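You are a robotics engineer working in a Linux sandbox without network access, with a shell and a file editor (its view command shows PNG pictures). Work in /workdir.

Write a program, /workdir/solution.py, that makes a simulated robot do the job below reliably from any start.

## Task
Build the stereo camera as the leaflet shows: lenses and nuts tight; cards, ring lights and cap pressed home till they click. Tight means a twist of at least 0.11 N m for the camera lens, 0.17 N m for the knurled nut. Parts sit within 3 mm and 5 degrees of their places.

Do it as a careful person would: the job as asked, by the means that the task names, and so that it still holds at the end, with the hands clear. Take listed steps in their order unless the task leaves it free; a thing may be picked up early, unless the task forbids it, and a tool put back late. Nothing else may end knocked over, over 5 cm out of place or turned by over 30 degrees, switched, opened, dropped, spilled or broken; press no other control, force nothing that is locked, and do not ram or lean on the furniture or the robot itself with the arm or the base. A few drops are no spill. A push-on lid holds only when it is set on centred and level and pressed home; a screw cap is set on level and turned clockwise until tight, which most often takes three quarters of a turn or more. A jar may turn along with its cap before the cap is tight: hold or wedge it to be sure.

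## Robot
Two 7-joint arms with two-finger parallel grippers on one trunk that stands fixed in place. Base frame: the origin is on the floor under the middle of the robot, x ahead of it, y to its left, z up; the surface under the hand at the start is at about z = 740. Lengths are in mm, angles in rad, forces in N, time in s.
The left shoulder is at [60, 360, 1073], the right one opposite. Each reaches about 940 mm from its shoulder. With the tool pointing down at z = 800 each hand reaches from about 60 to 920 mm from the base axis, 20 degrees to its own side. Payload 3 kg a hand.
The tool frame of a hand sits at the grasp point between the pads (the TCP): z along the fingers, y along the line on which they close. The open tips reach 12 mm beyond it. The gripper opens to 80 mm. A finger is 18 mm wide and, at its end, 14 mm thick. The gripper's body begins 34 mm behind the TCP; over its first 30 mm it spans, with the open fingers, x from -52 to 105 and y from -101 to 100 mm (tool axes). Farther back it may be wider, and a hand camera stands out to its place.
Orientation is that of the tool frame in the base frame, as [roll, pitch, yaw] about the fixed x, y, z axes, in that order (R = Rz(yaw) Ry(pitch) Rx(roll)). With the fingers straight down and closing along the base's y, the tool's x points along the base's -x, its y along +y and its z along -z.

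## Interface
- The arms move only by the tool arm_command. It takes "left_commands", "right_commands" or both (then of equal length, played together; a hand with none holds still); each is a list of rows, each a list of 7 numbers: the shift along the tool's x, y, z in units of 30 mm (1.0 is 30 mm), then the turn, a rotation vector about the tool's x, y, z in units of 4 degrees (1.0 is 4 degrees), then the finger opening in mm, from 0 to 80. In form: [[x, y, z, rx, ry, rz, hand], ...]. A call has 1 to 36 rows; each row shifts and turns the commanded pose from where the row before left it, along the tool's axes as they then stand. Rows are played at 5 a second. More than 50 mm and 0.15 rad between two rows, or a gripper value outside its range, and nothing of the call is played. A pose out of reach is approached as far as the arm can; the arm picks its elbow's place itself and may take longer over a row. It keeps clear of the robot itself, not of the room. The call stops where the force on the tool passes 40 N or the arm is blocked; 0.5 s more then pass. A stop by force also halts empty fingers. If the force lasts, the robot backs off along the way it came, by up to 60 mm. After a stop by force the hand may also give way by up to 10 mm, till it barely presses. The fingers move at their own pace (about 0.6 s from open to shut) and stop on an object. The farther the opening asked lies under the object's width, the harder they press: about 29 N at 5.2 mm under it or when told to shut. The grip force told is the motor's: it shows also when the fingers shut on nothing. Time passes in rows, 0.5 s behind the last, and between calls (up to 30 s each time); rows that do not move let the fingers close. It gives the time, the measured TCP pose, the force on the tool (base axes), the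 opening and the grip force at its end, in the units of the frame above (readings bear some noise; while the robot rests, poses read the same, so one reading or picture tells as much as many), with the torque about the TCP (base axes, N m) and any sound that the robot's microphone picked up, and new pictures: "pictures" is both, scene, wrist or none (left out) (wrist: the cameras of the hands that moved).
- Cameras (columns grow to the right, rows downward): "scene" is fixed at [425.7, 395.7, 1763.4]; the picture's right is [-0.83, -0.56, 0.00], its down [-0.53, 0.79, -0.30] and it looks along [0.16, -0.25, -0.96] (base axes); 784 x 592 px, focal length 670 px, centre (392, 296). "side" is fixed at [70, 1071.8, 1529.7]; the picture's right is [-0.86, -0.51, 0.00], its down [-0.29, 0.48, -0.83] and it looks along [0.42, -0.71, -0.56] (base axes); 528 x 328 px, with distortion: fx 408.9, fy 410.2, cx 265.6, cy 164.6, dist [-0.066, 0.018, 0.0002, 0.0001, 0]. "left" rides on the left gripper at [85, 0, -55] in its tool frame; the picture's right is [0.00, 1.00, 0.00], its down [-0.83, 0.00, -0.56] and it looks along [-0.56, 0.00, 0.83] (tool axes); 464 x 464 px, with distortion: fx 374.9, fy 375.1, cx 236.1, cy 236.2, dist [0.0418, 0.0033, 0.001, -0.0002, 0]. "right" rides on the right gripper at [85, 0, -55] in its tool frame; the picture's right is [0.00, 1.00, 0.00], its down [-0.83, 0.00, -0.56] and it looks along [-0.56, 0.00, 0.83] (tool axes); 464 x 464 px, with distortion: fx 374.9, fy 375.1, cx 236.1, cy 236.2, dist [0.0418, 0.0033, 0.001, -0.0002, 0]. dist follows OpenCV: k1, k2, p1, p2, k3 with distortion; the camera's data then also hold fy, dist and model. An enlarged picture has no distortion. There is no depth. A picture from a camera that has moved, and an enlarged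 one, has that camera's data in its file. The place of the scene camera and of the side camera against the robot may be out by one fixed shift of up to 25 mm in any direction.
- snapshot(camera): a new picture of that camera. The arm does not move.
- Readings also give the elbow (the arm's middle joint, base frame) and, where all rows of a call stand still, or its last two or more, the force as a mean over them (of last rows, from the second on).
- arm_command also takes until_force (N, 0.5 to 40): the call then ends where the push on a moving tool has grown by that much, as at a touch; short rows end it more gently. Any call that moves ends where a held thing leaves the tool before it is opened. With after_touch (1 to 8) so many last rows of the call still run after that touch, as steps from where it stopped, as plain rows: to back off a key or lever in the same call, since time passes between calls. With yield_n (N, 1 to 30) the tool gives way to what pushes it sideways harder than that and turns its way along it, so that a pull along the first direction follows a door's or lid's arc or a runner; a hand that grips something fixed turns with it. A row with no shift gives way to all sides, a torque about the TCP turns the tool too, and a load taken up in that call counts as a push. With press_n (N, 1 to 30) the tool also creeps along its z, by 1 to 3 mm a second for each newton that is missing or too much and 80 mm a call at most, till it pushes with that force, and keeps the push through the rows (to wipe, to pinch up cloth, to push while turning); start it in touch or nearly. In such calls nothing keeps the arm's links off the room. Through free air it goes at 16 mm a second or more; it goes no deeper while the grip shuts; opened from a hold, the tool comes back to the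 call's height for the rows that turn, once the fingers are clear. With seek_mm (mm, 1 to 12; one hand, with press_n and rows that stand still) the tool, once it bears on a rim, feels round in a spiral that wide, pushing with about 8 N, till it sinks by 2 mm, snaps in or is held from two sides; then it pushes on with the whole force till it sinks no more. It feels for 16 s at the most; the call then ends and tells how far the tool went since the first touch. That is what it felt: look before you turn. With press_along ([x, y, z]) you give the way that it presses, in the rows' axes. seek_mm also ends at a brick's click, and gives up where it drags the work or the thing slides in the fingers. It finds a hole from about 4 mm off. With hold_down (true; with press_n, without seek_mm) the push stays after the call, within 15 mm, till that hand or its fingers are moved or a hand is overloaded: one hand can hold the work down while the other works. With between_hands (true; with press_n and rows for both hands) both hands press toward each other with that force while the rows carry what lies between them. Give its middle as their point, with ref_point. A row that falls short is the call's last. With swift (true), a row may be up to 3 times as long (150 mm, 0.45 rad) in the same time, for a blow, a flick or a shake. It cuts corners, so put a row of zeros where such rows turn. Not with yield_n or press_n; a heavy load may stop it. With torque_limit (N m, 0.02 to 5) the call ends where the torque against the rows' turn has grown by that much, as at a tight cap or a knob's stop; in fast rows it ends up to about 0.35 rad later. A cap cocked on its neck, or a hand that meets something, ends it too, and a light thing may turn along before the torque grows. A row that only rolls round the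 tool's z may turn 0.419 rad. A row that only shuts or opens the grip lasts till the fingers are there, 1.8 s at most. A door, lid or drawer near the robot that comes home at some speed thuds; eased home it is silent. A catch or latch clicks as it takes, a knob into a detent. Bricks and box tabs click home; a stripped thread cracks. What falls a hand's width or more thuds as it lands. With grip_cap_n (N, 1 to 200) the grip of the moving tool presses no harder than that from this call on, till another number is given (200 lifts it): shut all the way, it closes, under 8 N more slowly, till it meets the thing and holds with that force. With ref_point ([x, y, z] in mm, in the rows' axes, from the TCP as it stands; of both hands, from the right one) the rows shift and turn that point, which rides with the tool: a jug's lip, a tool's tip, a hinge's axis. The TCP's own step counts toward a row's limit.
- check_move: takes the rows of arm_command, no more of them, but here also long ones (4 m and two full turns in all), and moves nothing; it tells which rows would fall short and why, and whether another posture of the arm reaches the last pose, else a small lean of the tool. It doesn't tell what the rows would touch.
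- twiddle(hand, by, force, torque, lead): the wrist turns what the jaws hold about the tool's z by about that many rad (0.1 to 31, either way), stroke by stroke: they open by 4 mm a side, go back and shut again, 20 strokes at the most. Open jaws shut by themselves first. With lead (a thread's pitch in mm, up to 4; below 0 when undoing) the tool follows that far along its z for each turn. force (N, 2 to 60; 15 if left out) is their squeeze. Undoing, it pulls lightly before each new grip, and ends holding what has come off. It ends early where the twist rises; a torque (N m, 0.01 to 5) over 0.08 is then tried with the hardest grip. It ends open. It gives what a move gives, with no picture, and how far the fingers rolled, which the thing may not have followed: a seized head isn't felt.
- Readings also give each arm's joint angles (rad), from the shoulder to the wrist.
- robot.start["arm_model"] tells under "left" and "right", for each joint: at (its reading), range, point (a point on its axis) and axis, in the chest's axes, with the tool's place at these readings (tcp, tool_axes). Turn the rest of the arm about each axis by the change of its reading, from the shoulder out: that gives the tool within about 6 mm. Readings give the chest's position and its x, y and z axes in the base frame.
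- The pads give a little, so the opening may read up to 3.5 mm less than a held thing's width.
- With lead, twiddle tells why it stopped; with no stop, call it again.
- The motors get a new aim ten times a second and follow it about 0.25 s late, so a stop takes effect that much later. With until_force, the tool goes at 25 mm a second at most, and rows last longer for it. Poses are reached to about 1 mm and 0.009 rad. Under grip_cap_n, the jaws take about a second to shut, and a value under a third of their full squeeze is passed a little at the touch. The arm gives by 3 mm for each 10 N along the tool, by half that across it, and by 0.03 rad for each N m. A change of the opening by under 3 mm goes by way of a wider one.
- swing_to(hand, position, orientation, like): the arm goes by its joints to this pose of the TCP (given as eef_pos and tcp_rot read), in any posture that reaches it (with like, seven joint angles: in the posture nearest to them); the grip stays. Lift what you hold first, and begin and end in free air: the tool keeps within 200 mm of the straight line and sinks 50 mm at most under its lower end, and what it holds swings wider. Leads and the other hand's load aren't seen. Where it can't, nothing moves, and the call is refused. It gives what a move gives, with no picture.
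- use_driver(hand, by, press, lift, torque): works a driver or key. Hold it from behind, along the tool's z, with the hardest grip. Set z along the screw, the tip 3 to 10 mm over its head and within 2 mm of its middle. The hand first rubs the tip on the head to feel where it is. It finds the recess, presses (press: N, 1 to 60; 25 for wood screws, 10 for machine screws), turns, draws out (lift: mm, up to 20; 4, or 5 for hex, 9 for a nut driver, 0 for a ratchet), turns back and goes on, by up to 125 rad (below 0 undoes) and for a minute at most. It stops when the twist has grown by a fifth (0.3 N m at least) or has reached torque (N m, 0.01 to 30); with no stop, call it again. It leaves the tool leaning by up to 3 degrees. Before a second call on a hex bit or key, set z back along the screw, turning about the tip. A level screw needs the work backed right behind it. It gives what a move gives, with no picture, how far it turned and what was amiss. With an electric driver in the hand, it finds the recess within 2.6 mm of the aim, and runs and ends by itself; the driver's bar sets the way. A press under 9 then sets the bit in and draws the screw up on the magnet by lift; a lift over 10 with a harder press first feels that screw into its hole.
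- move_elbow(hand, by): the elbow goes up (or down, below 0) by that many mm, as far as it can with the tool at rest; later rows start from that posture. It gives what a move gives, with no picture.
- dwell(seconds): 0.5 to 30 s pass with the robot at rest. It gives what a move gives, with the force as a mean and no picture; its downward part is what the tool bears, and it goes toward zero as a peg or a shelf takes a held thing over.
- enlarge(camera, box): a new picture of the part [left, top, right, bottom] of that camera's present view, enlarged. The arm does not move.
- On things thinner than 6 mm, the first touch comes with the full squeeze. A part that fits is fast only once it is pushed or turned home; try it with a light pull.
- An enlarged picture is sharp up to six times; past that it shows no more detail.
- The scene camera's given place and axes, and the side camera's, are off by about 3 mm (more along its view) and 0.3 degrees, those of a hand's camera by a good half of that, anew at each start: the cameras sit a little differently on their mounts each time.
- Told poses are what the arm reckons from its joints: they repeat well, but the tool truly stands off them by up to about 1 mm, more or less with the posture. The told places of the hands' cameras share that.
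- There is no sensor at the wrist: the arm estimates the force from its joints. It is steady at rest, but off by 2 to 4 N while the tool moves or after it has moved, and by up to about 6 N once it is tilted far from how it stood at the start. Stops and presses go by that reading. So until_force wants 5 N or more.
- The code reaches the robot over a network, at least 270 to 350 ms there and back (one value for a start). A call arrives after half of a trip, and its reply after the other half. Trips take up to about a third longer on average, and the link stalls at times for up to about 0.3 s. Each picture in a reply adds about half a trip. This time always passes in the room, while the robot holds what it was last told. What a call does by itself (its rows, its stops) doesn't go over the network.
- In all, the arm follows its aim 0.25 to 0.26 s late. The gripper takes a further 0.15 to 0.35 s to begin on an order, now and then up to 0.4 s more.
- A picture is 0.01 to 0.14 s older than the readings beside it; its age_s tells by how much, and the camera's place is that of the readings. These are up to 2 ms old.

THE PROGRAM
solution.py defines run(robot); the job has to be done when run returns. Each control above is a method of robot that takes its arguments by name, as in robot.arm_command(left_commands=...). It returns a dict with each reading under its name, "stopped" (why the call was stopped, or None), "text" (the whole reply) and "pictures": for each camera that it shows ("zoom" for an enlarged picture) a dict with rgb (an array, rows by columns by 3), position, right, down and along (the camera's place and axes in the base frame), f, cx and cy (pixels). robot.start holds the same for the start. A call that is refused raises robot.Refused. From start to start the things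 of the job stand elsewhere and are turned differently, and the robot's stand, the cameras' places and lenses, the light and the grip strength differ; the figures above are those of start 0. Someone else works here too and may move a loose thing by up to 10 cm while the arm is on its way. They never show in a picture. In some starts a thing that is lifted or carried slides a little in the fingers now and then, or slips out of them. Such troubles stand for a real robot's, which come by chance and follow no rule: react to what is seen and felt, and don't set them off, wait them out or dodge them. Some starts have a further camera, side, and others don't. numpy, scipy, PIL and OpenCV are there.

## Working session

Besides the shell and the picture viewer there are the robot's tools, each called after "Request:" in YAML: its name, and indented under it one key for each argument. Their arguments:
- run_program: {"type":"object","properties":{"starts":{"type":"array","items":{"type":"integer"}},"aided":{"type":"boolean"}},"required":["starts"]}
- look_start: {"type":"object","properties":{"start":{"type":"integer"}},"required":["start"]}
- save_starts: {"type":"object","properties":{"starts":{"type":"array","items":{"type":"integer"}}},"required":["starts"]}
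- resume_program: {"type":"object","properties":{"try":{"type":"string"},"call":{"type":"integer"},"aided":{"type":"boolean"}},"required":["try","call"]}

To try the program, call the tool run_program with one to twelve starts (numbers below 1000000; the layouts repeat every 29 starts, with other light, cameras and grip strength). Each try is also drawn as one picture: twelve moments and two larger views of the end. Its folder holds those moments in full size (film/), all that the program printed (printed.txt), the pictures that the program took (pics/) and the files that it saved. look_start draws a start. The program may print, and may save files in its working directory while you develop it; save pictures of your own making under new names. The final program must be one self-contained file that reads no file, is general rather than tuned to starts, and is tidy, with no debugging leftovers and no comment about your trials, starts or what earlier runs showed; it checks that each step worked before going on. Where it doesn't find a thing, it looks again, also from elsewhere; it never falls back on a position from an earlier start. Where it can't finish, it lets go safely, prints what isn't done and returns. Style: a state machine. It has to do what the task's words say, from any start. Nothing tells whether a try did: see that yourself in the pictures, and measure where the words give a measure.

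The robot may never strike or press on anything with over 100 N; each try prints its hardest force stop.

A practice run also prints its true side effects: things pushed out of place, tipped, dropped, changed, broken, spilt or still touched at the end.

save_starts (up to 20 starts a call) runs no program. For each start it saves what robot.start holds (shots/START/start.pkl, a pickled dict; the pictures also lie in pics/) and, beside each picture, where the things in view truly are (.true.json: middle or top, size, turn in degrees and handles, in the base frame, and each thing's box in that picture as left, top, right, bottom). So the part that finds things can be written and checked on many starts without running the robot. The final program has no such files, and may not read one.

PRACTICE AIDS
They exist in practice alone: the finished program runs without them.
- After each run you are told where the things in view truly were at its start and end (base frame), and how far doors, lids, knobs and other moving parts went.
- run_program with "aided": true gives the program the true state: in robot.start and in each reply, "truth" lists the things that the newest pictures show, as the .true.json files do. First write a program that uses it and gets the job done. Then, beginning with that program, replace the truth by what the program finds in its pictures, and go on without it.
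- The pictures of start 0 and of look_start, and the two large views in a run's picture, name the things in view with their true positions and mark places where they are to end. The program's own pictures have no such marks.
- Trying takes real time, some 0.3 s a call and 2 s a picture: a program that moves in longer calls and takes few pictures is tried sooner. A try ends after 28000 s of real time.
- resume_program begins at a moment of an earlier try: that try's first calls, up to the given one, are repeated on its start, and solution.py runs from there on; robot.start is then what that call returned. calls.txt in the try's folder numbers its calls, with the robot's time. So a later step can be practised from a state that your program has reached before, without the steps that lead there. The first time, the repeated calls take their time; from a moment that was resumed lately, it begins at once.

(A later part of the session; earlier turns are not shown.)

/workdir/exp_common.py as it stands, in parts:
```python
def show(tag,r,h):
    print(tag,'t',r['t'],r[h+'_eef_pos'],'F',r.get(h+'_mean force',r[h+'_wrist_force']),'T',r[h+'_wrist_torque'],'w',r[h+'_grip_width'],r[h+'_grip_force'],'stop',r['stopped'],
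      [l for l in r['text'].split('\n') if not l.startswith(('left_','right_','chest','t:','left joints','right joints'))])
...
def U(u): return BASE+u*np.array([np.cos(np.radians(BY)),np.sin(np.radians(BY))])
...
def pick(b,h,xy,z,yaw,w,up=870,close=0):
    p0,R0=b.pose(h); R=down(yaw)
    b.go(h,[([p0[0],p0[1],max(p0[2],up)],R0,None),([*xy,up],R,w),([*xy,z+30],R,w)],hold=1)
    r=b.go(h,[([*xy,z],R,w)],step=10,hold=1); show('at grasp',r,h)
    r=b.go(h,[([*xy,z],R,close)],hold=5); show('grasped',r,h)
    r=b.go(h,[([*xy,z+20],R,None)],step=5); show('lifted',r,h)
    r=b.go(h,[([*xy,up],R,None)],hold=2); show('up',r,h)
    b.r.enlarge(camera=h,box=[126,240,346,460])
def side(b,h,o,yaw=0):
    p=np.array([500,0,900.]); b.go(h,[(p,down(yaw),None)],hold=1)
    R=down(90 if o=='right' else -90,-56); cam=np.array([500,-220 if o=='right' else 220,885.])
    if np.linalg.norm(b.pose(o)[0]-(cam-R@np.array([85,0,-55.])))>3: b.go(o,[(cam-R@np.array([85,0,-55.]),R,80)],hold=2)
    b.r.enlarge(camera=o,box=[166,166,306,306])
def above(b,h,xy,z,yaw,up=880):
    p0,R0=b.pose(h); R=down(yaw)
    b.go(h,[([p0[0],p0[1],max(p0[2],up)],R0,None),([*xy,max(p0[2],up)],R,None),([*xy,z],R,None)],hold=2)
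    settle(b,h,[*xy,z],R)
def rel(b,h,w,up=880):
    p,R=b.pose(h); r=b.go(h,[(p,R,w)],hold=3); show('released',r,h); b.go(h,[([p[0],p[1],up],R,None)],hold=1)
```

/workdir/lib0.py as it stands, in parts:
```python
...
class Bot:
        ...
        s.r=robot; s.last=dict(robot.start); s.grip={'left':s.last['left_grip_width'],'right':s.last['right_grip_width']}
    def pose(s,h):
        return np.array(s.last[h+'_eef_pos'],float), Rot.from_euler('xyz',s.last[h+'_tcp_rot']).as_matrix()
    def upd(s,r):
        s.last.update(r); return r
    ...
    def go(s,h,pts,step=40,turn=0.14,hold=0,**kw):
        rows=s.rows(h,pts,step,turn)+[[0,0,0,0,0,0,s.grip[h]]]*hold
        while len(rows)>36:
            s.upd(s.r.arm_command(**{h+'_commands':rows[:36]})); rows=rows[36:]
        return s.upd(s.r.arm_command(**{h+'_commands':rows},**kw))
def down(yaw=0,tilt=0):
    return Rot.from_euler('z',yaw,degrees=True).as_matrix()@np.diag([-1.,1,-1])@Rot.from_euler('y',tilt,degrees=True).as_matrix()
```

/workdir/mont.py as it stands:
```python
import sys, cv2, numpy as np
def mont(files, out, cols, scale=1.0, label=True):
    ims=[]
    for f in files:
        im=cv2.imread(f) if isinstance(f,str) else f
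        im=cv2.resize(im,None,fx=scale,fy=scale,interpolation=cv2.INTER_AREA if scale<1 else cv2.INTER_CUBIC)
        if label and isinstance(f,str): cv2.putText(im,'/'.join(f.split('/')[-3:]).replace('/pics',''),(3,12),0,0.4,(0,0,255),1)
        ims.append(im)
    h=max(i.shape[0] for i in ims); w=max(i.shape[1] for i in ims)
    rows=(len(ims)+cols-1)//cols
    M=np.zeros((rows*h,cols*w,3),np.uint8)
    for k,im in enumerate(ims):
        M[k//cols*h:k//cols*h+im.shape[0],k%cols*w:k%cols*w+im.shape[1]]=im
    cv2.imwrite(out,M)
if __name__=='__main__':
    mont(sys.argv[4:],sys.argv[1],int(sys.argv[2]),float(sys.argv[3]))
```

View /workdir/v/m.png

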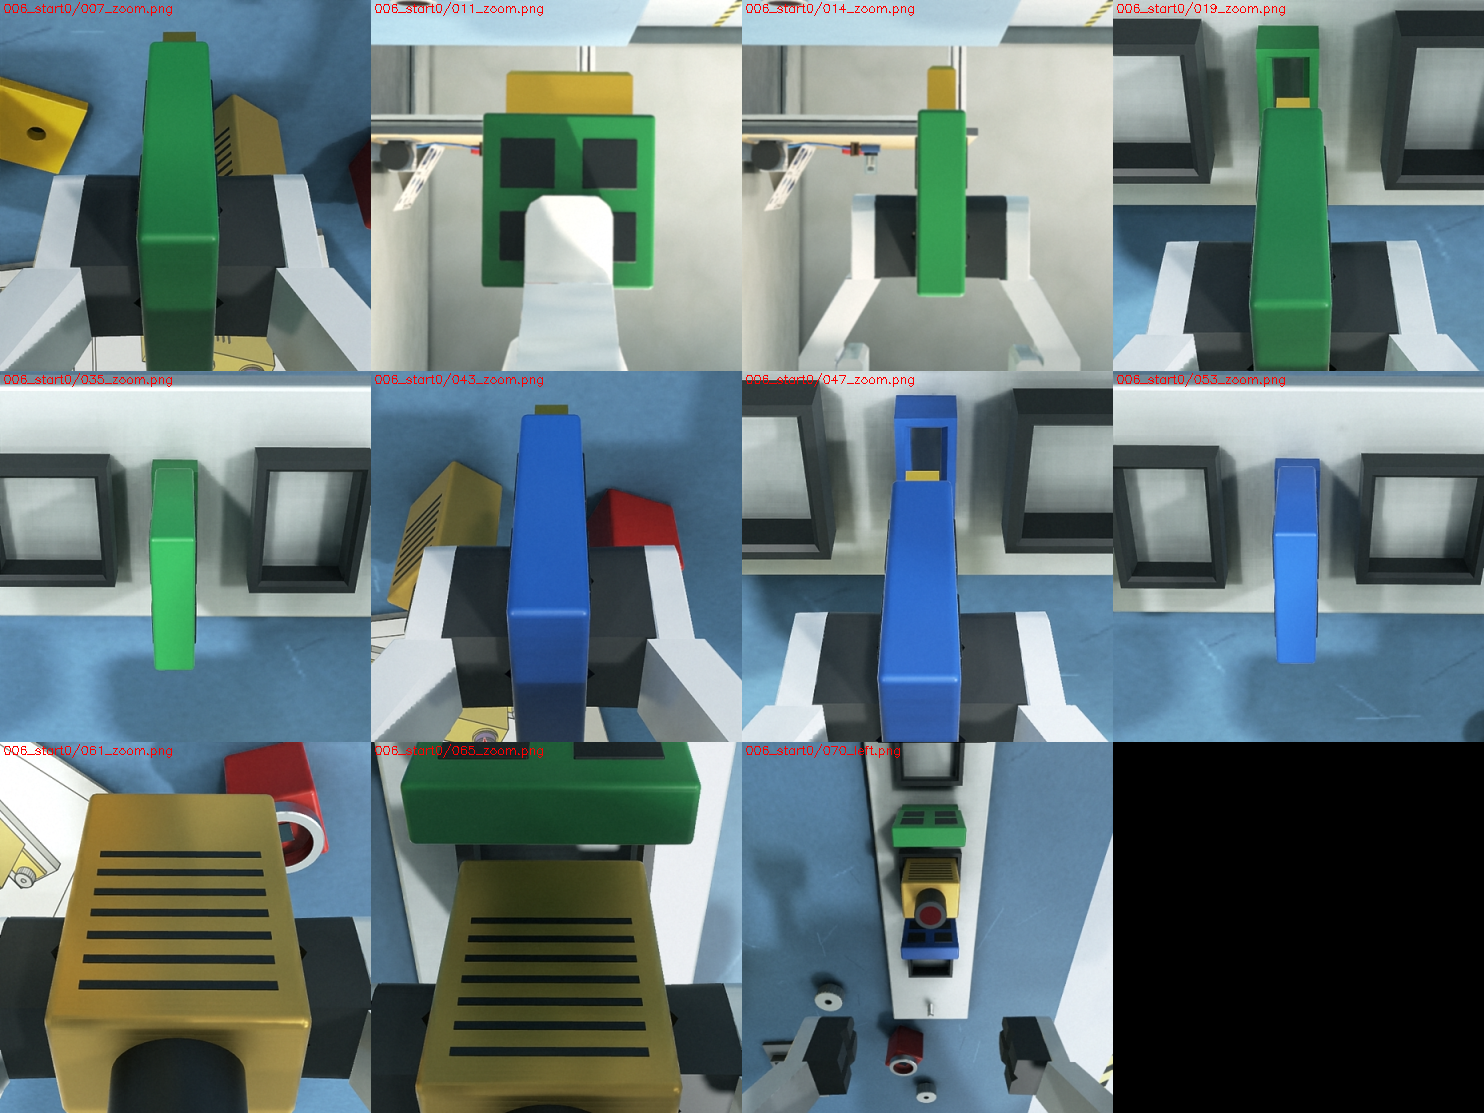

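```bash
cd /workdir; cat >> lib0.py <<'EOF'
_LOG=open('log.txt','w')
def print(*a):
    _LOG.write(' '.join(str(x) for x in a)+'\n'); _LOG.flush()
def tr(r,*names):
    for t in r.get('truth',[]):
        if any(n in t['name'] for n in names): print('   truth',t['name'],t['centre'],t['yaw'],t['tilt'],t['foot_top_z'],{k:v for k,v in t.items() if k not in('name','centre','yaw','tilt','foot_top_z','size')})
EOF
python3 - <<'EOF'
s=open('lib0.py').read()
s=s.replace("""    def pose(s,h):
        return""","""        s.cmd={h:s.meas(h) for h in s.grip}
        for h in s.grip:
            if s.last[h+'_grip_force']>5: s.grip[h]=0
    def pose(s,h): return s.cmd[h]
    def sync(s,h): s.cmd[h]=s.meas(h)
    def meas(s,h):
        return""").replace("            p=q\n","            p=q\n        s.cmd[h]=(p,R)\n").replace("""        return s.upd(s.r.arm_command(**{h+'_commands':rows},**kw))""","""        r=s.upd(s.r.arm_command(**{h+'_commands':rows},**kw))
        if r['stopped'] or 'press_n' in kw: s.sync(h)
        return r""")
open('lib0.py','w').write(s)
s=open('exp_common.py').read()
s=s.replace("""def show(tag,r,h):
    print(tag,""","""def show(tag,r,h):
    print(tag,""").replace("'stop',r['stopped'],","")
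open('exp_common.py','w').write(s)
EOF
cat lib0.py exp_common.py > solution.py; cat >> solution.py <<'EOF'
def run(robot):
    b=Bot(robot); h='left'
    pick(b,h,(592,382),765,149-90,46,up=880)
    above(b,h,U(-75),800,BY,up=880); robot.enlarge(camera=h,box=[126,200,346,420])
    r=b.go(h,[([*U(-75),770],down(BY),None)],step=3,until_force=6); show('touch',r,h)
    rel(b,h,46,up=900); r=robot.snapshot(camera=h); tr(r,'cube')
    b.go(h,[([500,400,1000],down(),80)])
    h='right'
    pick(b,h,(605,-233),766,0,46,up=880)
    side(b,h,'left',0); b.go('left',[([500,400,1000],down(),80)])
    above(b,h,U(-75),830,BY,up=880); robot.enlarge(camera=h,box=[126,200,346,420])
    r=b.go(h,[([*U(-75),800],down(BY),None)],step=3,until_force=6); show('touch',r,h)
    r=b.go(h,[],hold=6,press_n=5); show('press',r,h); tr(robot.snapshot(camera=h),'lens')
    print(r['text'])
    for i in range(4):
        p,R=b.pose(h)
        r=b.go(h,[(p,R@Rot.from_euler('z',20,degrees=True).as_matrix(),None)],press_n=5,hold=2); show('turn',r,h)
    tr(robot.snapshot(camera=h),'lens','base')
    for i in range(6):
        r=b.upd(robot.twiddle(hand=h,by=3.0,force=15,torque=0.15,lead=1.0)); show('twiddle',r,h); print(r[h+'_tcp_rot'])
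        tr(robot.snapshot(camera=h),'camera lens','base')
        if r['stopped']: break
    print(r['text'])
EOF
```

```text
(no output)
```

Request:
resume_program:
  try: "006_start0"
  call: 55
  aided: true

```text
start 0: the program ran to its end; ended at 316 s after 47 calls; force stops 0; side effects: none; picture: runs/007_start0/film.png
truly, at the start (base frame, mm): camera base middle [559.0, 181.0, 752.0], turned 89.0 degrees; camera cube middle [592.0, 382.0, 759.0], turned 149.0 degrees; camera cube middle [844.0, 499.0, 759.0], turned -112.0 degrees; pattern projector middle [831.0, 428.0, 771.0], turned -128.0 degrees; camera hood middle [774.0, 221.0, 782.0], turned -113.0 degrees; lens filter middle [802.0, -45.0, 747.0], turned -93.0 degrees; lens filter middle [702.0, -49.0, 747.0], turned 156.0 degrees; image card middle [725.0, 410.0, 769.0], turned -90.0 degrees; power card middle [725.0, 470.0, 769.0], turned -90.0 degrees; camera lens middle [605.0, -233.0, 755.0], turned -65.0 degrees; camera lens middle [752.0, -197.0, 755.0], turned 3.0 degrees; knurled nut middle [572.0, 481.0, 748.0], turned 138.0 degrees; ring light middle [538.0, -28.0, 749.0], turned -76.0 degrees; knurled nut middle [659.0, 308.0, 748.0], turned -15.0 degrees; ring light middle [491.0, -152.0, 749.0], turned -33.0 degrees; projector cap middle [646.0, -2.0, 747.0], turned 78.0 degrees
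truly, at the end (base frame, mm): camera base middle [559.0, 181.0, 752.0], turned 89.0 degrees; camera cube middle [557.0, 106.0, 771.0], turned 180.0 degrees; camera cube middle [844.0, 499.0, 759.0], turned -112.0 degrees; pattern projector middle [559.0, 181.0, 783.0], turned -91.0 degrees; camera hood middle [774.0, 221.0, 782.0], turned -113.0 degrees; lens filter middle [802.0, -45.0, 747.0], turned -93.0 degrees; lens filter middle [702.0, -49.0, 747.0], turned 156.0 degrees; image card middle [558.0, 143.0, 776.0], turned -91.0 degrees; power card middle [560.0, 219.0, 776.0], turned -91.0 degrees; camera lens middle [557.0, 106.0, 801.0], turned 25.0 degrees; camera lens middle [752.0, -197.0, 755.0], turned 3.0 degrees; knurled nut middle [572.0, 481.0, 748.0], turned 138.0 degrees; ring light middle [538.0, -28.0, 749.0], turned -76.0 degrees; knurled nut middle [659.0, 308.0, 748.0], turned -15.0 degrees; ring light middle [491.0, -152.0, 749.0], turned -33.0 degrees; projector cap middle [646.0, -2.0, 747.0], turned 78.0 degrees
```

```bash
cd /workdir; d=$(ls -d runs/* | tail -1); ls $d; cut -c1-420 $d/log.txt | grep -v "^left_\|^right_\|^chest"; python3 mont.py v/m.png 4 0.8 $d/pics/*zoom.png $(ls $d/pics/*right.png | tail -3)
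```

```text
calls.txt
film
film.png
log.txt
pics
printed.txt
solution.py
at grasp t 108.6 [590.7, 381.5, 764.5] F [-0.3, -1.5, 1.5] T [0.15, 0.03, 0.21] w 45.8 0.1 []
grasped t 110.9 [590.7, 381.5, 764.7] F [-0.5, -1.66, 1.7] T [0.31, -0.05, 0.14] w 29.7 28.8 []
lifted t 112.6 [590.6, 381.8, 784.7] F [0.5, -0.8, -1.4] T [0.24, 0.14, -0.04] w 29.7 29.3 []
up t 114.5 [590.8, 382.0, 879.8] F [0.45, -1.5, -0.29] T [0.38, 0.13, 0.07] w 29.7 29.0 []
  settle t 119.6 [557.1, 105.7, 800.1] F [-0.71, -1.48, -0.69] T [0.27, -0.15, -0.02] w 29.7 29.0 []
touch t 123.0 [557.0, 105.3, 776.8] F [-1.2, -0.3, -0.1] T [-0.03, 0.01, -0.01] w 29.7 29.4 ["stopped in row 10 (left hand): the force on the tool changed by as much as was asked; the commanded pose now lies on the row's line, as far along as the tool got"]
released t 125.0 [557.0, 105.3, 776.8] F [-1.47, 0.01, -0.27] T [0.04, -0.05, -0.04] w 45.8 0.1 []
   truth camera cube [557.0, 106.0, 771.0] 179.0 0 [752.0, 790.0] {}
   truth camera cube [844.0, 499.0, 759.0] -112.0 0 [740.0, 778.0] {}
at grasp t 135.2 [604.5, -233.3, 766.2] F [0.6, 1.1, 2.4] T [0.03, 0.08, 0.03] w 46.0 0.0 []
grasped t 137.6 [604.5, -233.3, 766.2] F [-0.05, 0.93, 2.08] T [0.06, 0.03, -0.06] w 29.2 28.7 []
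lifted t 139.3 [605.2, -233.1, 785.8] F [-1.3, 0.4, -1.0] T [0.15, -0.14, -0.21] w 29.2 29.4 []
up t 141.2 [604.8, -232.6, 879.7] F [-2.04, 0.2, -0.74] T [0.18, -0.36, -0.13] w 29.2 28.9 []
  settle t 158.0 [557.1, 105.8, 830.4] F [0.11, 1.29, 0.84] T [-0.01, 0.07, -0.01] w 29.2 29.0 []
touch t 160.9 [557.5, 105.6, 813.6] F [0.2, 0.1, 1.8] T [0.14, -0.02, -0.09] w 29.2 28.4 ["stopped in row 7 (right hand): the force on the tool changed by as much as was asked; the commanded pose now lies on the row's line, as far along as the tool got"]
press t 162.9 [557.5, 105.6, 813.5] F [0.23, -0.48, 4.53] T [0.11, 0.03, -0.03] w 29.2 28.8 []
   truth lens filter [802.0, -45.0, 747.0] -93.0 0 [740.0, 754.0] {}
   truth lens filter [702.0, -49.0, 747.0] 156.0 0 [740.0, 754.0] {}
   truth camera lens [558.0, 106.0, 803.0] 24.0 0 [787.0, 818.0] {}
   truth camera lens [752.0, -197.0, 755.0] 3.0 0 [740.0, 771.0] {}
t: 162.9
right joints allow a turn about the tool's z of: [3.316, -3.316]
turn t 165.3 [557.3, 105.5, 813.5] F [-0.5, 0.66, 5.57] T [0.03, -0.07, 0.0] w 29.2 28.8 []
turn t 167.2 [557.1, 105.6, 813.4] F [-0.72, 0.46, 4.18] T [0.08, -0.07, -0.03] w 29.2 28.7 []
turn t 169.1 [557.0, 105.6, 813.4] F [-0.73, 2.27, 4.24] T [-0.16, -0.11, -0.03] w 29.2 29.0 []
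turn t 170.9 [556.9, 105.9, 813.4] F [-3.07, 2.17, 4.46] T [-0.18, -0.3, -0.06] w 29.2 29.0 []
   truth camera base [559.0, 181.0, 752.0] 89.0 0 [740.0, 765.0] {}
   truth lens filter [802.0, -45.0, 747.0] -93.0 0 [740.0, 754.0] {}
   truth lens filter [702.0, -49.0, 747.0] 156.0 0 [740.0, 754.0] {}
   truth camera lens [558.0, 106.0, 803.0] -56.0 0 [787.0, 818.0] {}
   truth camera lens [752.0, -197.0, 755.0] 3.0 0 [740.0, 771.0] {}
twiddle t 188.6 [557.1, 105.5, 813.4] F [0.19, 0.04, -0.98] T [0.19, 0.05, 0.05] w 45.3 0.1 ['fingers rolled: 3.002', 'strokes: 3']
[-3.136, 0.003, 2.388]
   truth camera base [559.0, 181.0, 752.0] 89.0 0 [740.0, 765.0] {}
   truth camera lens [557.0, 106.0, 802.0] 132.0 0 [787.0, 818.0] {}
   truth camera lens [752.0, -197.0, 755.0] 3.0 0 [740.0, 771.0] {}
twiddle t 214.0 [557.0, 105.5, 813.0] F [-1.8, 1.53, 1.17] T [-0.13, -0.17, -0.07] w 45.3 0.0 ['fingers rolled: 3.002', 'strokes: 3']
[-3.14, -0.005, 2.529]
   truth camera base [559.0, 181.0, 752.0] 89.0 0 [740.0, 765.0] {}
   truth camera lens [557.0, 106.0, 802.0] -38.0 0 [787.0, 818.0] {}
   truth camera lens [752.0, -197.0, 755.0] 3.0 0 [740.0, 771.0] {}
twiddle t 239.3 [557.6, 104.7, 812.6] F [-0.77, 0.78, -0.3] T [-0.13, -0.15, -0.07] w 45.3 0.0 ['fingers rolled: 3.002', 'strokes: 3']
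[3.133, -0.011, 2.665]
   truth camera base [559.0, 181.0, 752.0] 89.0 0 [740.0, 765.0] {}
   truth camera lens [557.0, 106.0, 802.0] 150.0 0 [786.0, 817.0] {}
   truth camera lens [752.0, -197.0, 755.0] 3.0 0 [740.0, 771.0] {}
twiddle t 264.8 [557.8, 105.0, 812.6] F [-0.7, 0.32, 1.93] T [0.06, -0.21, -0.02] w 45.3 0.1 ['fingers rolled: 3.002', 'strokes: 3']
[3.131, -0.017, 2.798]
   truth camera base [559.0, 181.0, 752.0] 89.0 0 [740.0, 765.0] {}
   truth camera lens [557.0, 106.0, 801.0] -21.0 0 [786.0, 817.0] {}
   truth camera lens [752.0, -197.0, 755.0] 3.0 0 [740.0, 771.0] {}
twiddle t 282.7 [557.7, 104.7, 812.3] F [0.31, 1.38, 0.59] T [0.02, 0.06, -0.09] w 46.2 0.0 ['fingers rolled: 3.002', 'strokes: 2']
[-3.14, -0.021, 1.888]
   truth camera base [559.0, 181.0, 752.0] 89.0 0 [740.0, 765.0] {}
   truth camera lens [557.0, 106.0, 801.0] 168.0 0 [785.0, 816.0] {}
   truth camera lens [752.0, -197.0, 755.0] 3.0 0 [740.0, 771.0] {}
twiddle t 315.4 [557.3, 105.4, 813.1] F [-0.8, -0.04, 0.83] T [0.19, -0.13, -0.1] w 45.3 0.0 ['fingers rolled: 2.339', 'strokes: 4', 'stopped: the twist at the wrist rose to the torque asked for']
[3.131, -0.023, 2.498]
   truth camera base [559.0, 181.0, 752.0] 89.0 0 [740.0, 765.0] {}
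   truth camera lens [557.0, 106.0, 801.0] 25.0 0 [785.0, 816.0] {}
   truth camera lens [752.0, -197.0, 755.0] 3.0 0 [740.0, 771.0] {}
t: 315.4
fingers rolled: 2.339
strokes: 4
stopped: the twist at the wrist rose to the torque asked for
```

View /workdir/v/m.png

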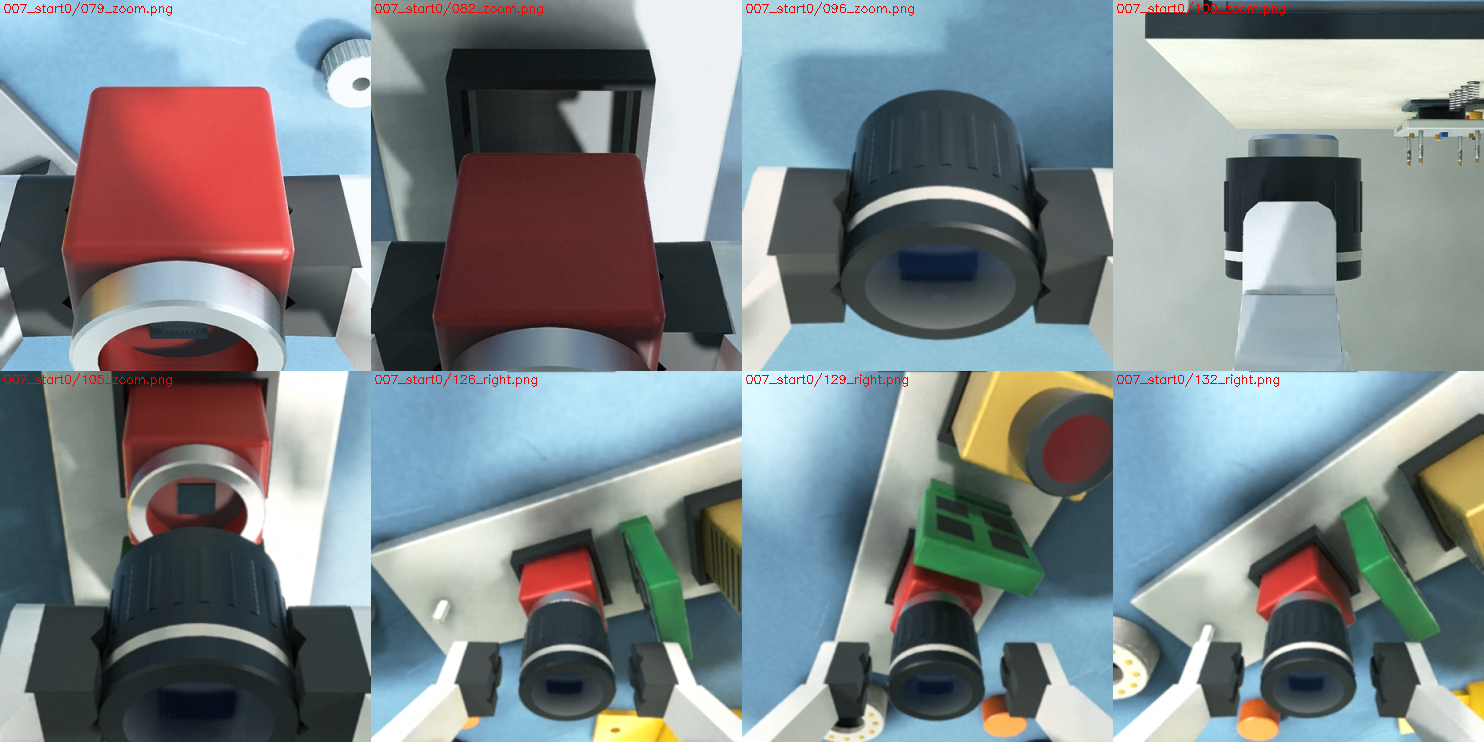

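```bash
cd /workdir; tail -3 runs/007_start0/calls.txt; cat lib0.py exp_common.py > solution.py; cat >> solution.py <<'EOF'
def run(robot):
    b=Bot(robot); h='right'
    p,R=b.pose(h); b.go(h,[(p+[0,0,90],R,60),([500,-250,950],down(),80)])
    h='left'
    pick(b,h,(774,221),804,67,72,up=905); robot.snapshot(camera=h)
    above(b,h,U(0),900,BY,up=905); r=robot.snapshot(camera=h); tr(r,'hood')
    r=b.go(h,[([*U(0),840],down(BY),None)],step=10,until_force=8); show('touch',r,h)
    r=b.go(h,[([*U(0),812],down(BY),None)],step=3,until_force=8); show('touch',r,h)
    rel(b,h,72,up=900); r=robot.snapshot(camera=h); tr(r,'hood','base')
    pick(b,h,(659,308),761,0,40,up=880)
    above(b,h,U(141),880,BY-180,up=880); robot.enlarge(camera=h,box=[126,100,346,320])
    r=b.go(h,[([*U(141),800],down(BY-180),None)],step=5,until_force=6); show('touch',r,h); robot.enlarge(camera=h,box=[126,200,346,420])
    r=b.go(h,[([*U(141),770],down(BY-180),None)],step=3,until_force=6); show('touch',r,h); 
    r=robot.snapshot(camera='scene'); tr(r,'nut','hood')
    R=down(90,-56); cam=np.array([400,320,800.]); robot.enlarge(camera='side',box=[180,130,300,230])
    r=robot.snapshot(camera=h); tr(r,'nut','hood')
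EOF
```

```text
100 283.1 s snapshot
101 315.4 s twiddle
102 315.9 s snapshot
```

Request:
resume_program:
  try: "007_start0"
  call: 102
  aided: true

```text
start 0: the program ran to its end; ended at 373 s after 31 calls; force stops 0; side effects: sc hood is still touched; sc nut1 is still touched; picture: runs/008_start0/film.png
truly, at the start (base frame, mm): camera base middle [559.0, 181.0, 752.0], turned 89.0 degrees; camera cube middle [592.0, 382.0, 759.0], turned 149.0 degrees; camera cube middle [844.0, 499.0, 759.0], turned -112.0 degrees; pattern projector middle [831.0, 428.0, 771.0], turned -128.0 degrees; camera hood middle [774.0, 221.0, 782.0], turned -113.0 degrees; lens filter middle [802.0, -45.0, 747.0], turned -93.0 degrees; lens filter middle [702.0, -49.0, 747.0], turned 156.0 degrees; image card middle [725.0, 410.0, 769.0], turned -90.0 degrees; power card middle [725.0, 470.0, 769.0], turned -90.0 degrees; camera lens middle [605.0, -233.0, 755.0], turned -65.0 degrees; camera lens middle [752.0, -197.0, 755.0], turned 3.0 degrees; knurled nut middle [572.0, 481.0, 748.0], turned 138.0 degrees; ring light middle [538.0, -28.0, 749.0], turned -76.0 degrees; knurled nut middle [659.0, 308.0, 748.0], turned -15.0 degrees; ring light middle [491.0, -152.0, 749.0], turned -33.0 degrees; projector cap middle [646.0, -2.0, 747.0], turned 78.0 degrees
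truly, at the end (base frame, mm): camera base middle [559.0, 181.0, 752.0], turned 89.0 degrees; camera cube middle [557.0, 106.0, 771.0], turned 180.0 degrees; camera cube middle [844.0, 499.0, 759.0], turned -112.0 degrees; pattern projector middle [559.0, 181.0, 783.0], turned -91.0 degrees; camera hood middle [559.0, 182.0, 794.0], turned -91.0 degrees; lens filter middle [802.0, -45.0, 747.0], turned -93.0 degrees; lens filter middle [702.0, -49.0, 747.0], turned 156.0 degrees; image card middle [558.0, 143.0, 776.0], turned -91.0 degrees; power card middle [560.0, 219.0, 776.0], turned -91.0 degrees; camera lens middle [557.0, 106.0, 801.0], turned 25.0 degrees; camera lens middle [752.0, -197.0, 755.0], turned 3.0 degrees; knurled nut middle [572.0, 481.0, 748.0], turned 138.0 degrees; ring light middle [538.0, -28.0, 749.0], turned -76.0 degrees; knurled nut middle [561.0, 322.0, 778.0], turned -106.0 degrees; ring light middle [491.0, -152.0, 749.0], turned -33.0 degrees; projector cap middle [646.0, -2.0, 747.0], turned 78.0 degrees
```

```bash
cd /workdir; d=$(ls -d runs/* | tail -1); ls $d; cut -c1-320 $d/log.txt | grep -v "^left_\|^right_\|^chest"; python3 mont.py v/m.png 4 0.8 $(ls $d/pics/*.png | grep -v "scene\|000_" | tail -12)
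```

```text
calls.txt
film
film.png
log.txt
pics
printed.txt
solution.py
at grasp t 324.6 [773.9, 221.2, 804.0] F [0.2, 0.8, 0.0] T [0.05, 0.14, 0.06] w 71.8 0.1 []
grasped t 327.1 [773.8, 221.2, 803.9] F [-0.13, 0.55, -0.14] T [0.08, 0.12, -0.1] w 53.8 29.4 []
lifted t 328.7 [774.6, 220.9, 824.1] F [-0.7, -1.0, -3.8] T [0.04, -0.1, -0.12] w 53.8 29.2 []
up t 330.6 [773.6, 221.4, 905.0] F [-0.99, -0.41, -1.24] T [0.2, -0.03, -0.11] w 53.8 29.2 []
  settle t 335.8 [558.7, 180.9, 900.2] F [1.08, 0.2, -1.3] T [0.19, 0.21, -0.14] w 53.8 29.4 []
   truth camera hood [559.0, 181.0, 878.0] -91.0 0 [836.0, 921.0] {}
touch t 339.6 [559.2, 181.1, 840.0] F [-0.9, -1.7, -1.6] T [0.18, 0.0, -0.1] w 53.8 28.9 []
touch t 342.6 [559.4, 181.1, 815.9] F [-0.1, -2.3, 2.5] T [0.26, 0.21, -0.27] w 53.8 29.6 ["stopped in row 10 (left hand): the force on the tool changed by as much as was asked; the commanded pose now lies on the row's line, as far along as the tool got"]
released t 344.5 [559.3, 181.1, 815.9] F [-0.08, -2.09, 1.8] T [0.03, 0.22, -0.24] w 72.0 0.0 []
   truth camera base [559.0, 181.0, 752.0] 89.0 0 [740.0, 765.0] {}
   truth camera hood [559.0, 182.0, 794.0] -91.0 0 [752.0, 836.0] {}
at grasp t 352.6 [658.6, 308.0, 760.7] F [0.0, -2.3, 0.9] T [0.05, -0.05, -0.07] w 39.8 0.0 []
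grasped t 355.1 [658.7, 307.9, 759.5] F [-0.33, -2.58, 1.12] T [0.15, 0.12, -0.08] w 23.7 29.0 []
lifted t 356.8 [658.4, 307.9, 780.3] F [-0.9, -0.8, -1.7] T [0.23, 0.06, 0.08] w 23.7 28.9 []
up t 358.7 [658.1, 307.9, 879.3] F [-0.02, -0.75, -0.23] T [0.11, 0.09, 0.05] w 23.7 29.1 []
  settle t 364.8 [561.0, 322.2, 878.9] F [0.44, -0.07, 0.43] T [0.07, 0.09, 0.07] w 23.7 29.3 []
touch t 369.3 [561.8, 321.9, 799.1] F [0.4, -1.6, 0.9] T [0.07, 0.2, -0.2] w 23.7 29.3 []
touch t 371.7 [561.1, 322.4, 789.7] F [-0.3, -0.1, 1.7] T [0.04, 0.18, 0.09] w 23.7 29.1 ["stopped in row 5 (left hand): the force on the tool changed by as much as was asked; the commanded pose now lies on the row's line, as far along as the tool got"]
   truth camera hood [559.0, 182.0, 794.0] -91.0 0 [752.0, 836.0] {}
   truth knurled nut [572.0, 481.0, 748.0] 138.0 0 [740.0, 756.0] {}
   truth knurled nut [561.0, 322.0, 778.0] -106.0 0 [770.0, 786.0] {}
   truth camera hood [559.0, 182.0, 794.0] -91.0 0 [752.0, 836.0] {}
   truth knurled nut [572.0, 481.0, 748.0] 138.0 0 [740.0, 756.0] {}
   truth knurled nut [561.0, 322.0, 778.0] -106.0 0 [770.0, 786.0] {}
```

View /workdir/v/m.png

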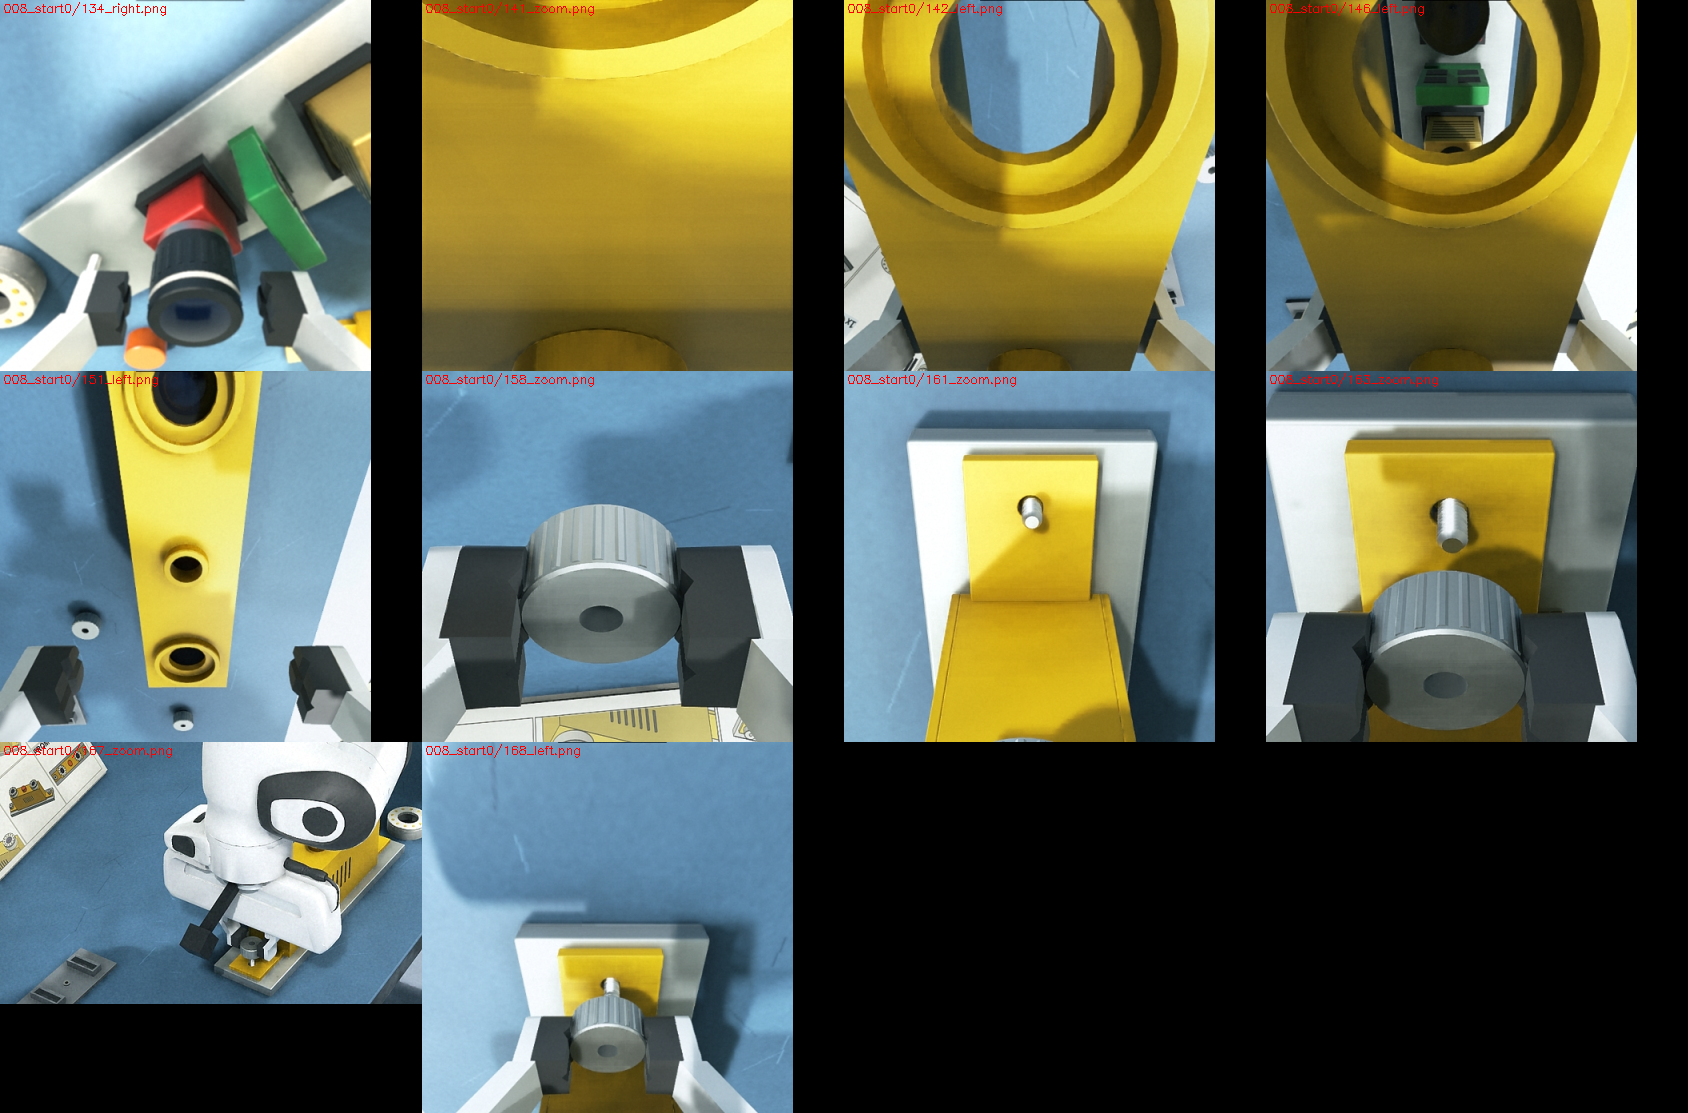

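```bash
cd /workdir; cat > solution.py <<'EOF'
import numpy as np, cv2, pickle
from scipy.spatial.transform import Rotation as Rot
LOG=open('log.txt','w')
def log(*a): LOG.write(' '.join(str(x) for x in a)+'\n'); LOG.flush()
def down(yaw=0,tilt=0):
    return Rot.from_euler('z',yaw,degrees=True).as_matrix()@np.diag([-1.,1,-1])@Rot.from_euler('y',tilt,degrees=True).as_matrix()
SH={'left':np.array([60,360,1073.]),'right':np.array([60,-360,1073.])}
def run(robot):
    st=robot.start; data={'truth':{}, 'pics':[]}
    cur={h:np.array([*st[h+'_eef_pos'],0,0.]) for h in SH}
    def see(r):
        for t in r.get('truth',[]): data['truth'][(t['name'],tuple(t['centre']))]=t
    see(st)
    def rows(h,q,n,g=80):
        out=[]; a=cur[h]; q=np.array(q,float)
        for i in range(n):
            p0=a+(q-a)*i/n; p1=a+(q-a)*(i+1)/n; R0=down(*p0[3:]); R1=down(*p1[3:])
            out.append([*map(float,R0.T@(p1[:3]-p0[:3])/30),*map(float,Rot.from_matrix(R0.T@R1).as_rotvec(degrees=True)/4),g])
        cur[h]=q; return out+[[0,0,0,0,0,0,g]]
    def go(swift=True,**t):
        n=max(max(np.linalg.norm(np.array(q[:3])-cur[h][:3])/(80 if swift else 48),np.linalg.norm(np.array(q[3:])-cur[h][3:])/(18 if swift else 8.4)) for h,q in t.items()); n=max(1,int(np.ceil(n)))
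        r=robot.arm_command(**{h+'_commands':rows(h,q,n) for h,q in t.items()},swift=swift)
        for h,q in t.items():
            e=Rot.from_matrix(Rot.from_euler('xyz',r[h+'_tcp_rot']).as_matrix()@down(*q[3:]).T).as_rotvec(degrees=True)
            log(h,n,r['t'],np.round(q,1),'err',np.round(np.array(r[h+'_eef_pos'])-q[:3],1),np.round(e,2),r['stopped'],r[h+'_joint angles'],r.get(h+' joints allow a turn about the tool\'s z of'))
        return r
    def pic(h,tag,box):
        r=robot.enlarge(camera=h,box=box); see(r); data['pics'].append((tag,h,cur[h].copy(),r['pictures']['zoom']))
    go(left=[620,480,1150,0,20],right=[620,-100,1150,0,20])
    pic('left','survey',[0,0,464,464]); pic('right','survey',[0,0,464,464])
    go(left=[620,180,1150,0,20],right=[620,-340,1150,0,20])
    pic('left','survey',[0,0,464,464]); pic('right','survey',[0,0,464,464])
    go(left=[450,450,1000,0,0],right=[450,-450,1000,0,0])
    T=list(data['truth'].values())
    for h in SH:
        done=set()
        for t in T:
            c=np.array(t['centre']); d=c[:2]-SH[h][:2]
            if t['name'] in done or np.linalg.norm(d)>780 or (min(SH,key=lambda k:np.linalg.norm(c-SH[k]))!=h and t['name']!='camera base'): continue
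            done.add(t['name']); rad=np.degrees(np.arctan2(d[1],d[0]))
            y=(t['yaw']-rad+90)%180-90+rad
            if 'card' in t['name']: y=0
            if t['name']=='camera base':
                for dy in (-80,0,80):
                    go(**{h:[c[0],c[1],900,rad+dy,0]}); pic(h,'cal',[96,36,376,316])
                continue
            z=c[2]+75 if 'hood' not in t['name'] else 920
            go(**{h:[*cur[h][:2],890,*cur[h][3:]]}); go(**{h:[c[0],c[1],890,y,0]})
            go(**{h:[c[0],c[1],z,y,0]}); pic(h,t['name'],[146,140,326,320] if 'hood' not in t['name'] else [0,0,464,464])
        go(**{h:[*cur[h][:2],950,*cur[h][3:]]}); go(**{h:[450,450*np.sign(SH[h][1]),1000,0,0]})
    pickle.dump(data,open('data.pkl','wb'))
EOF
```

```text
(no output)
```

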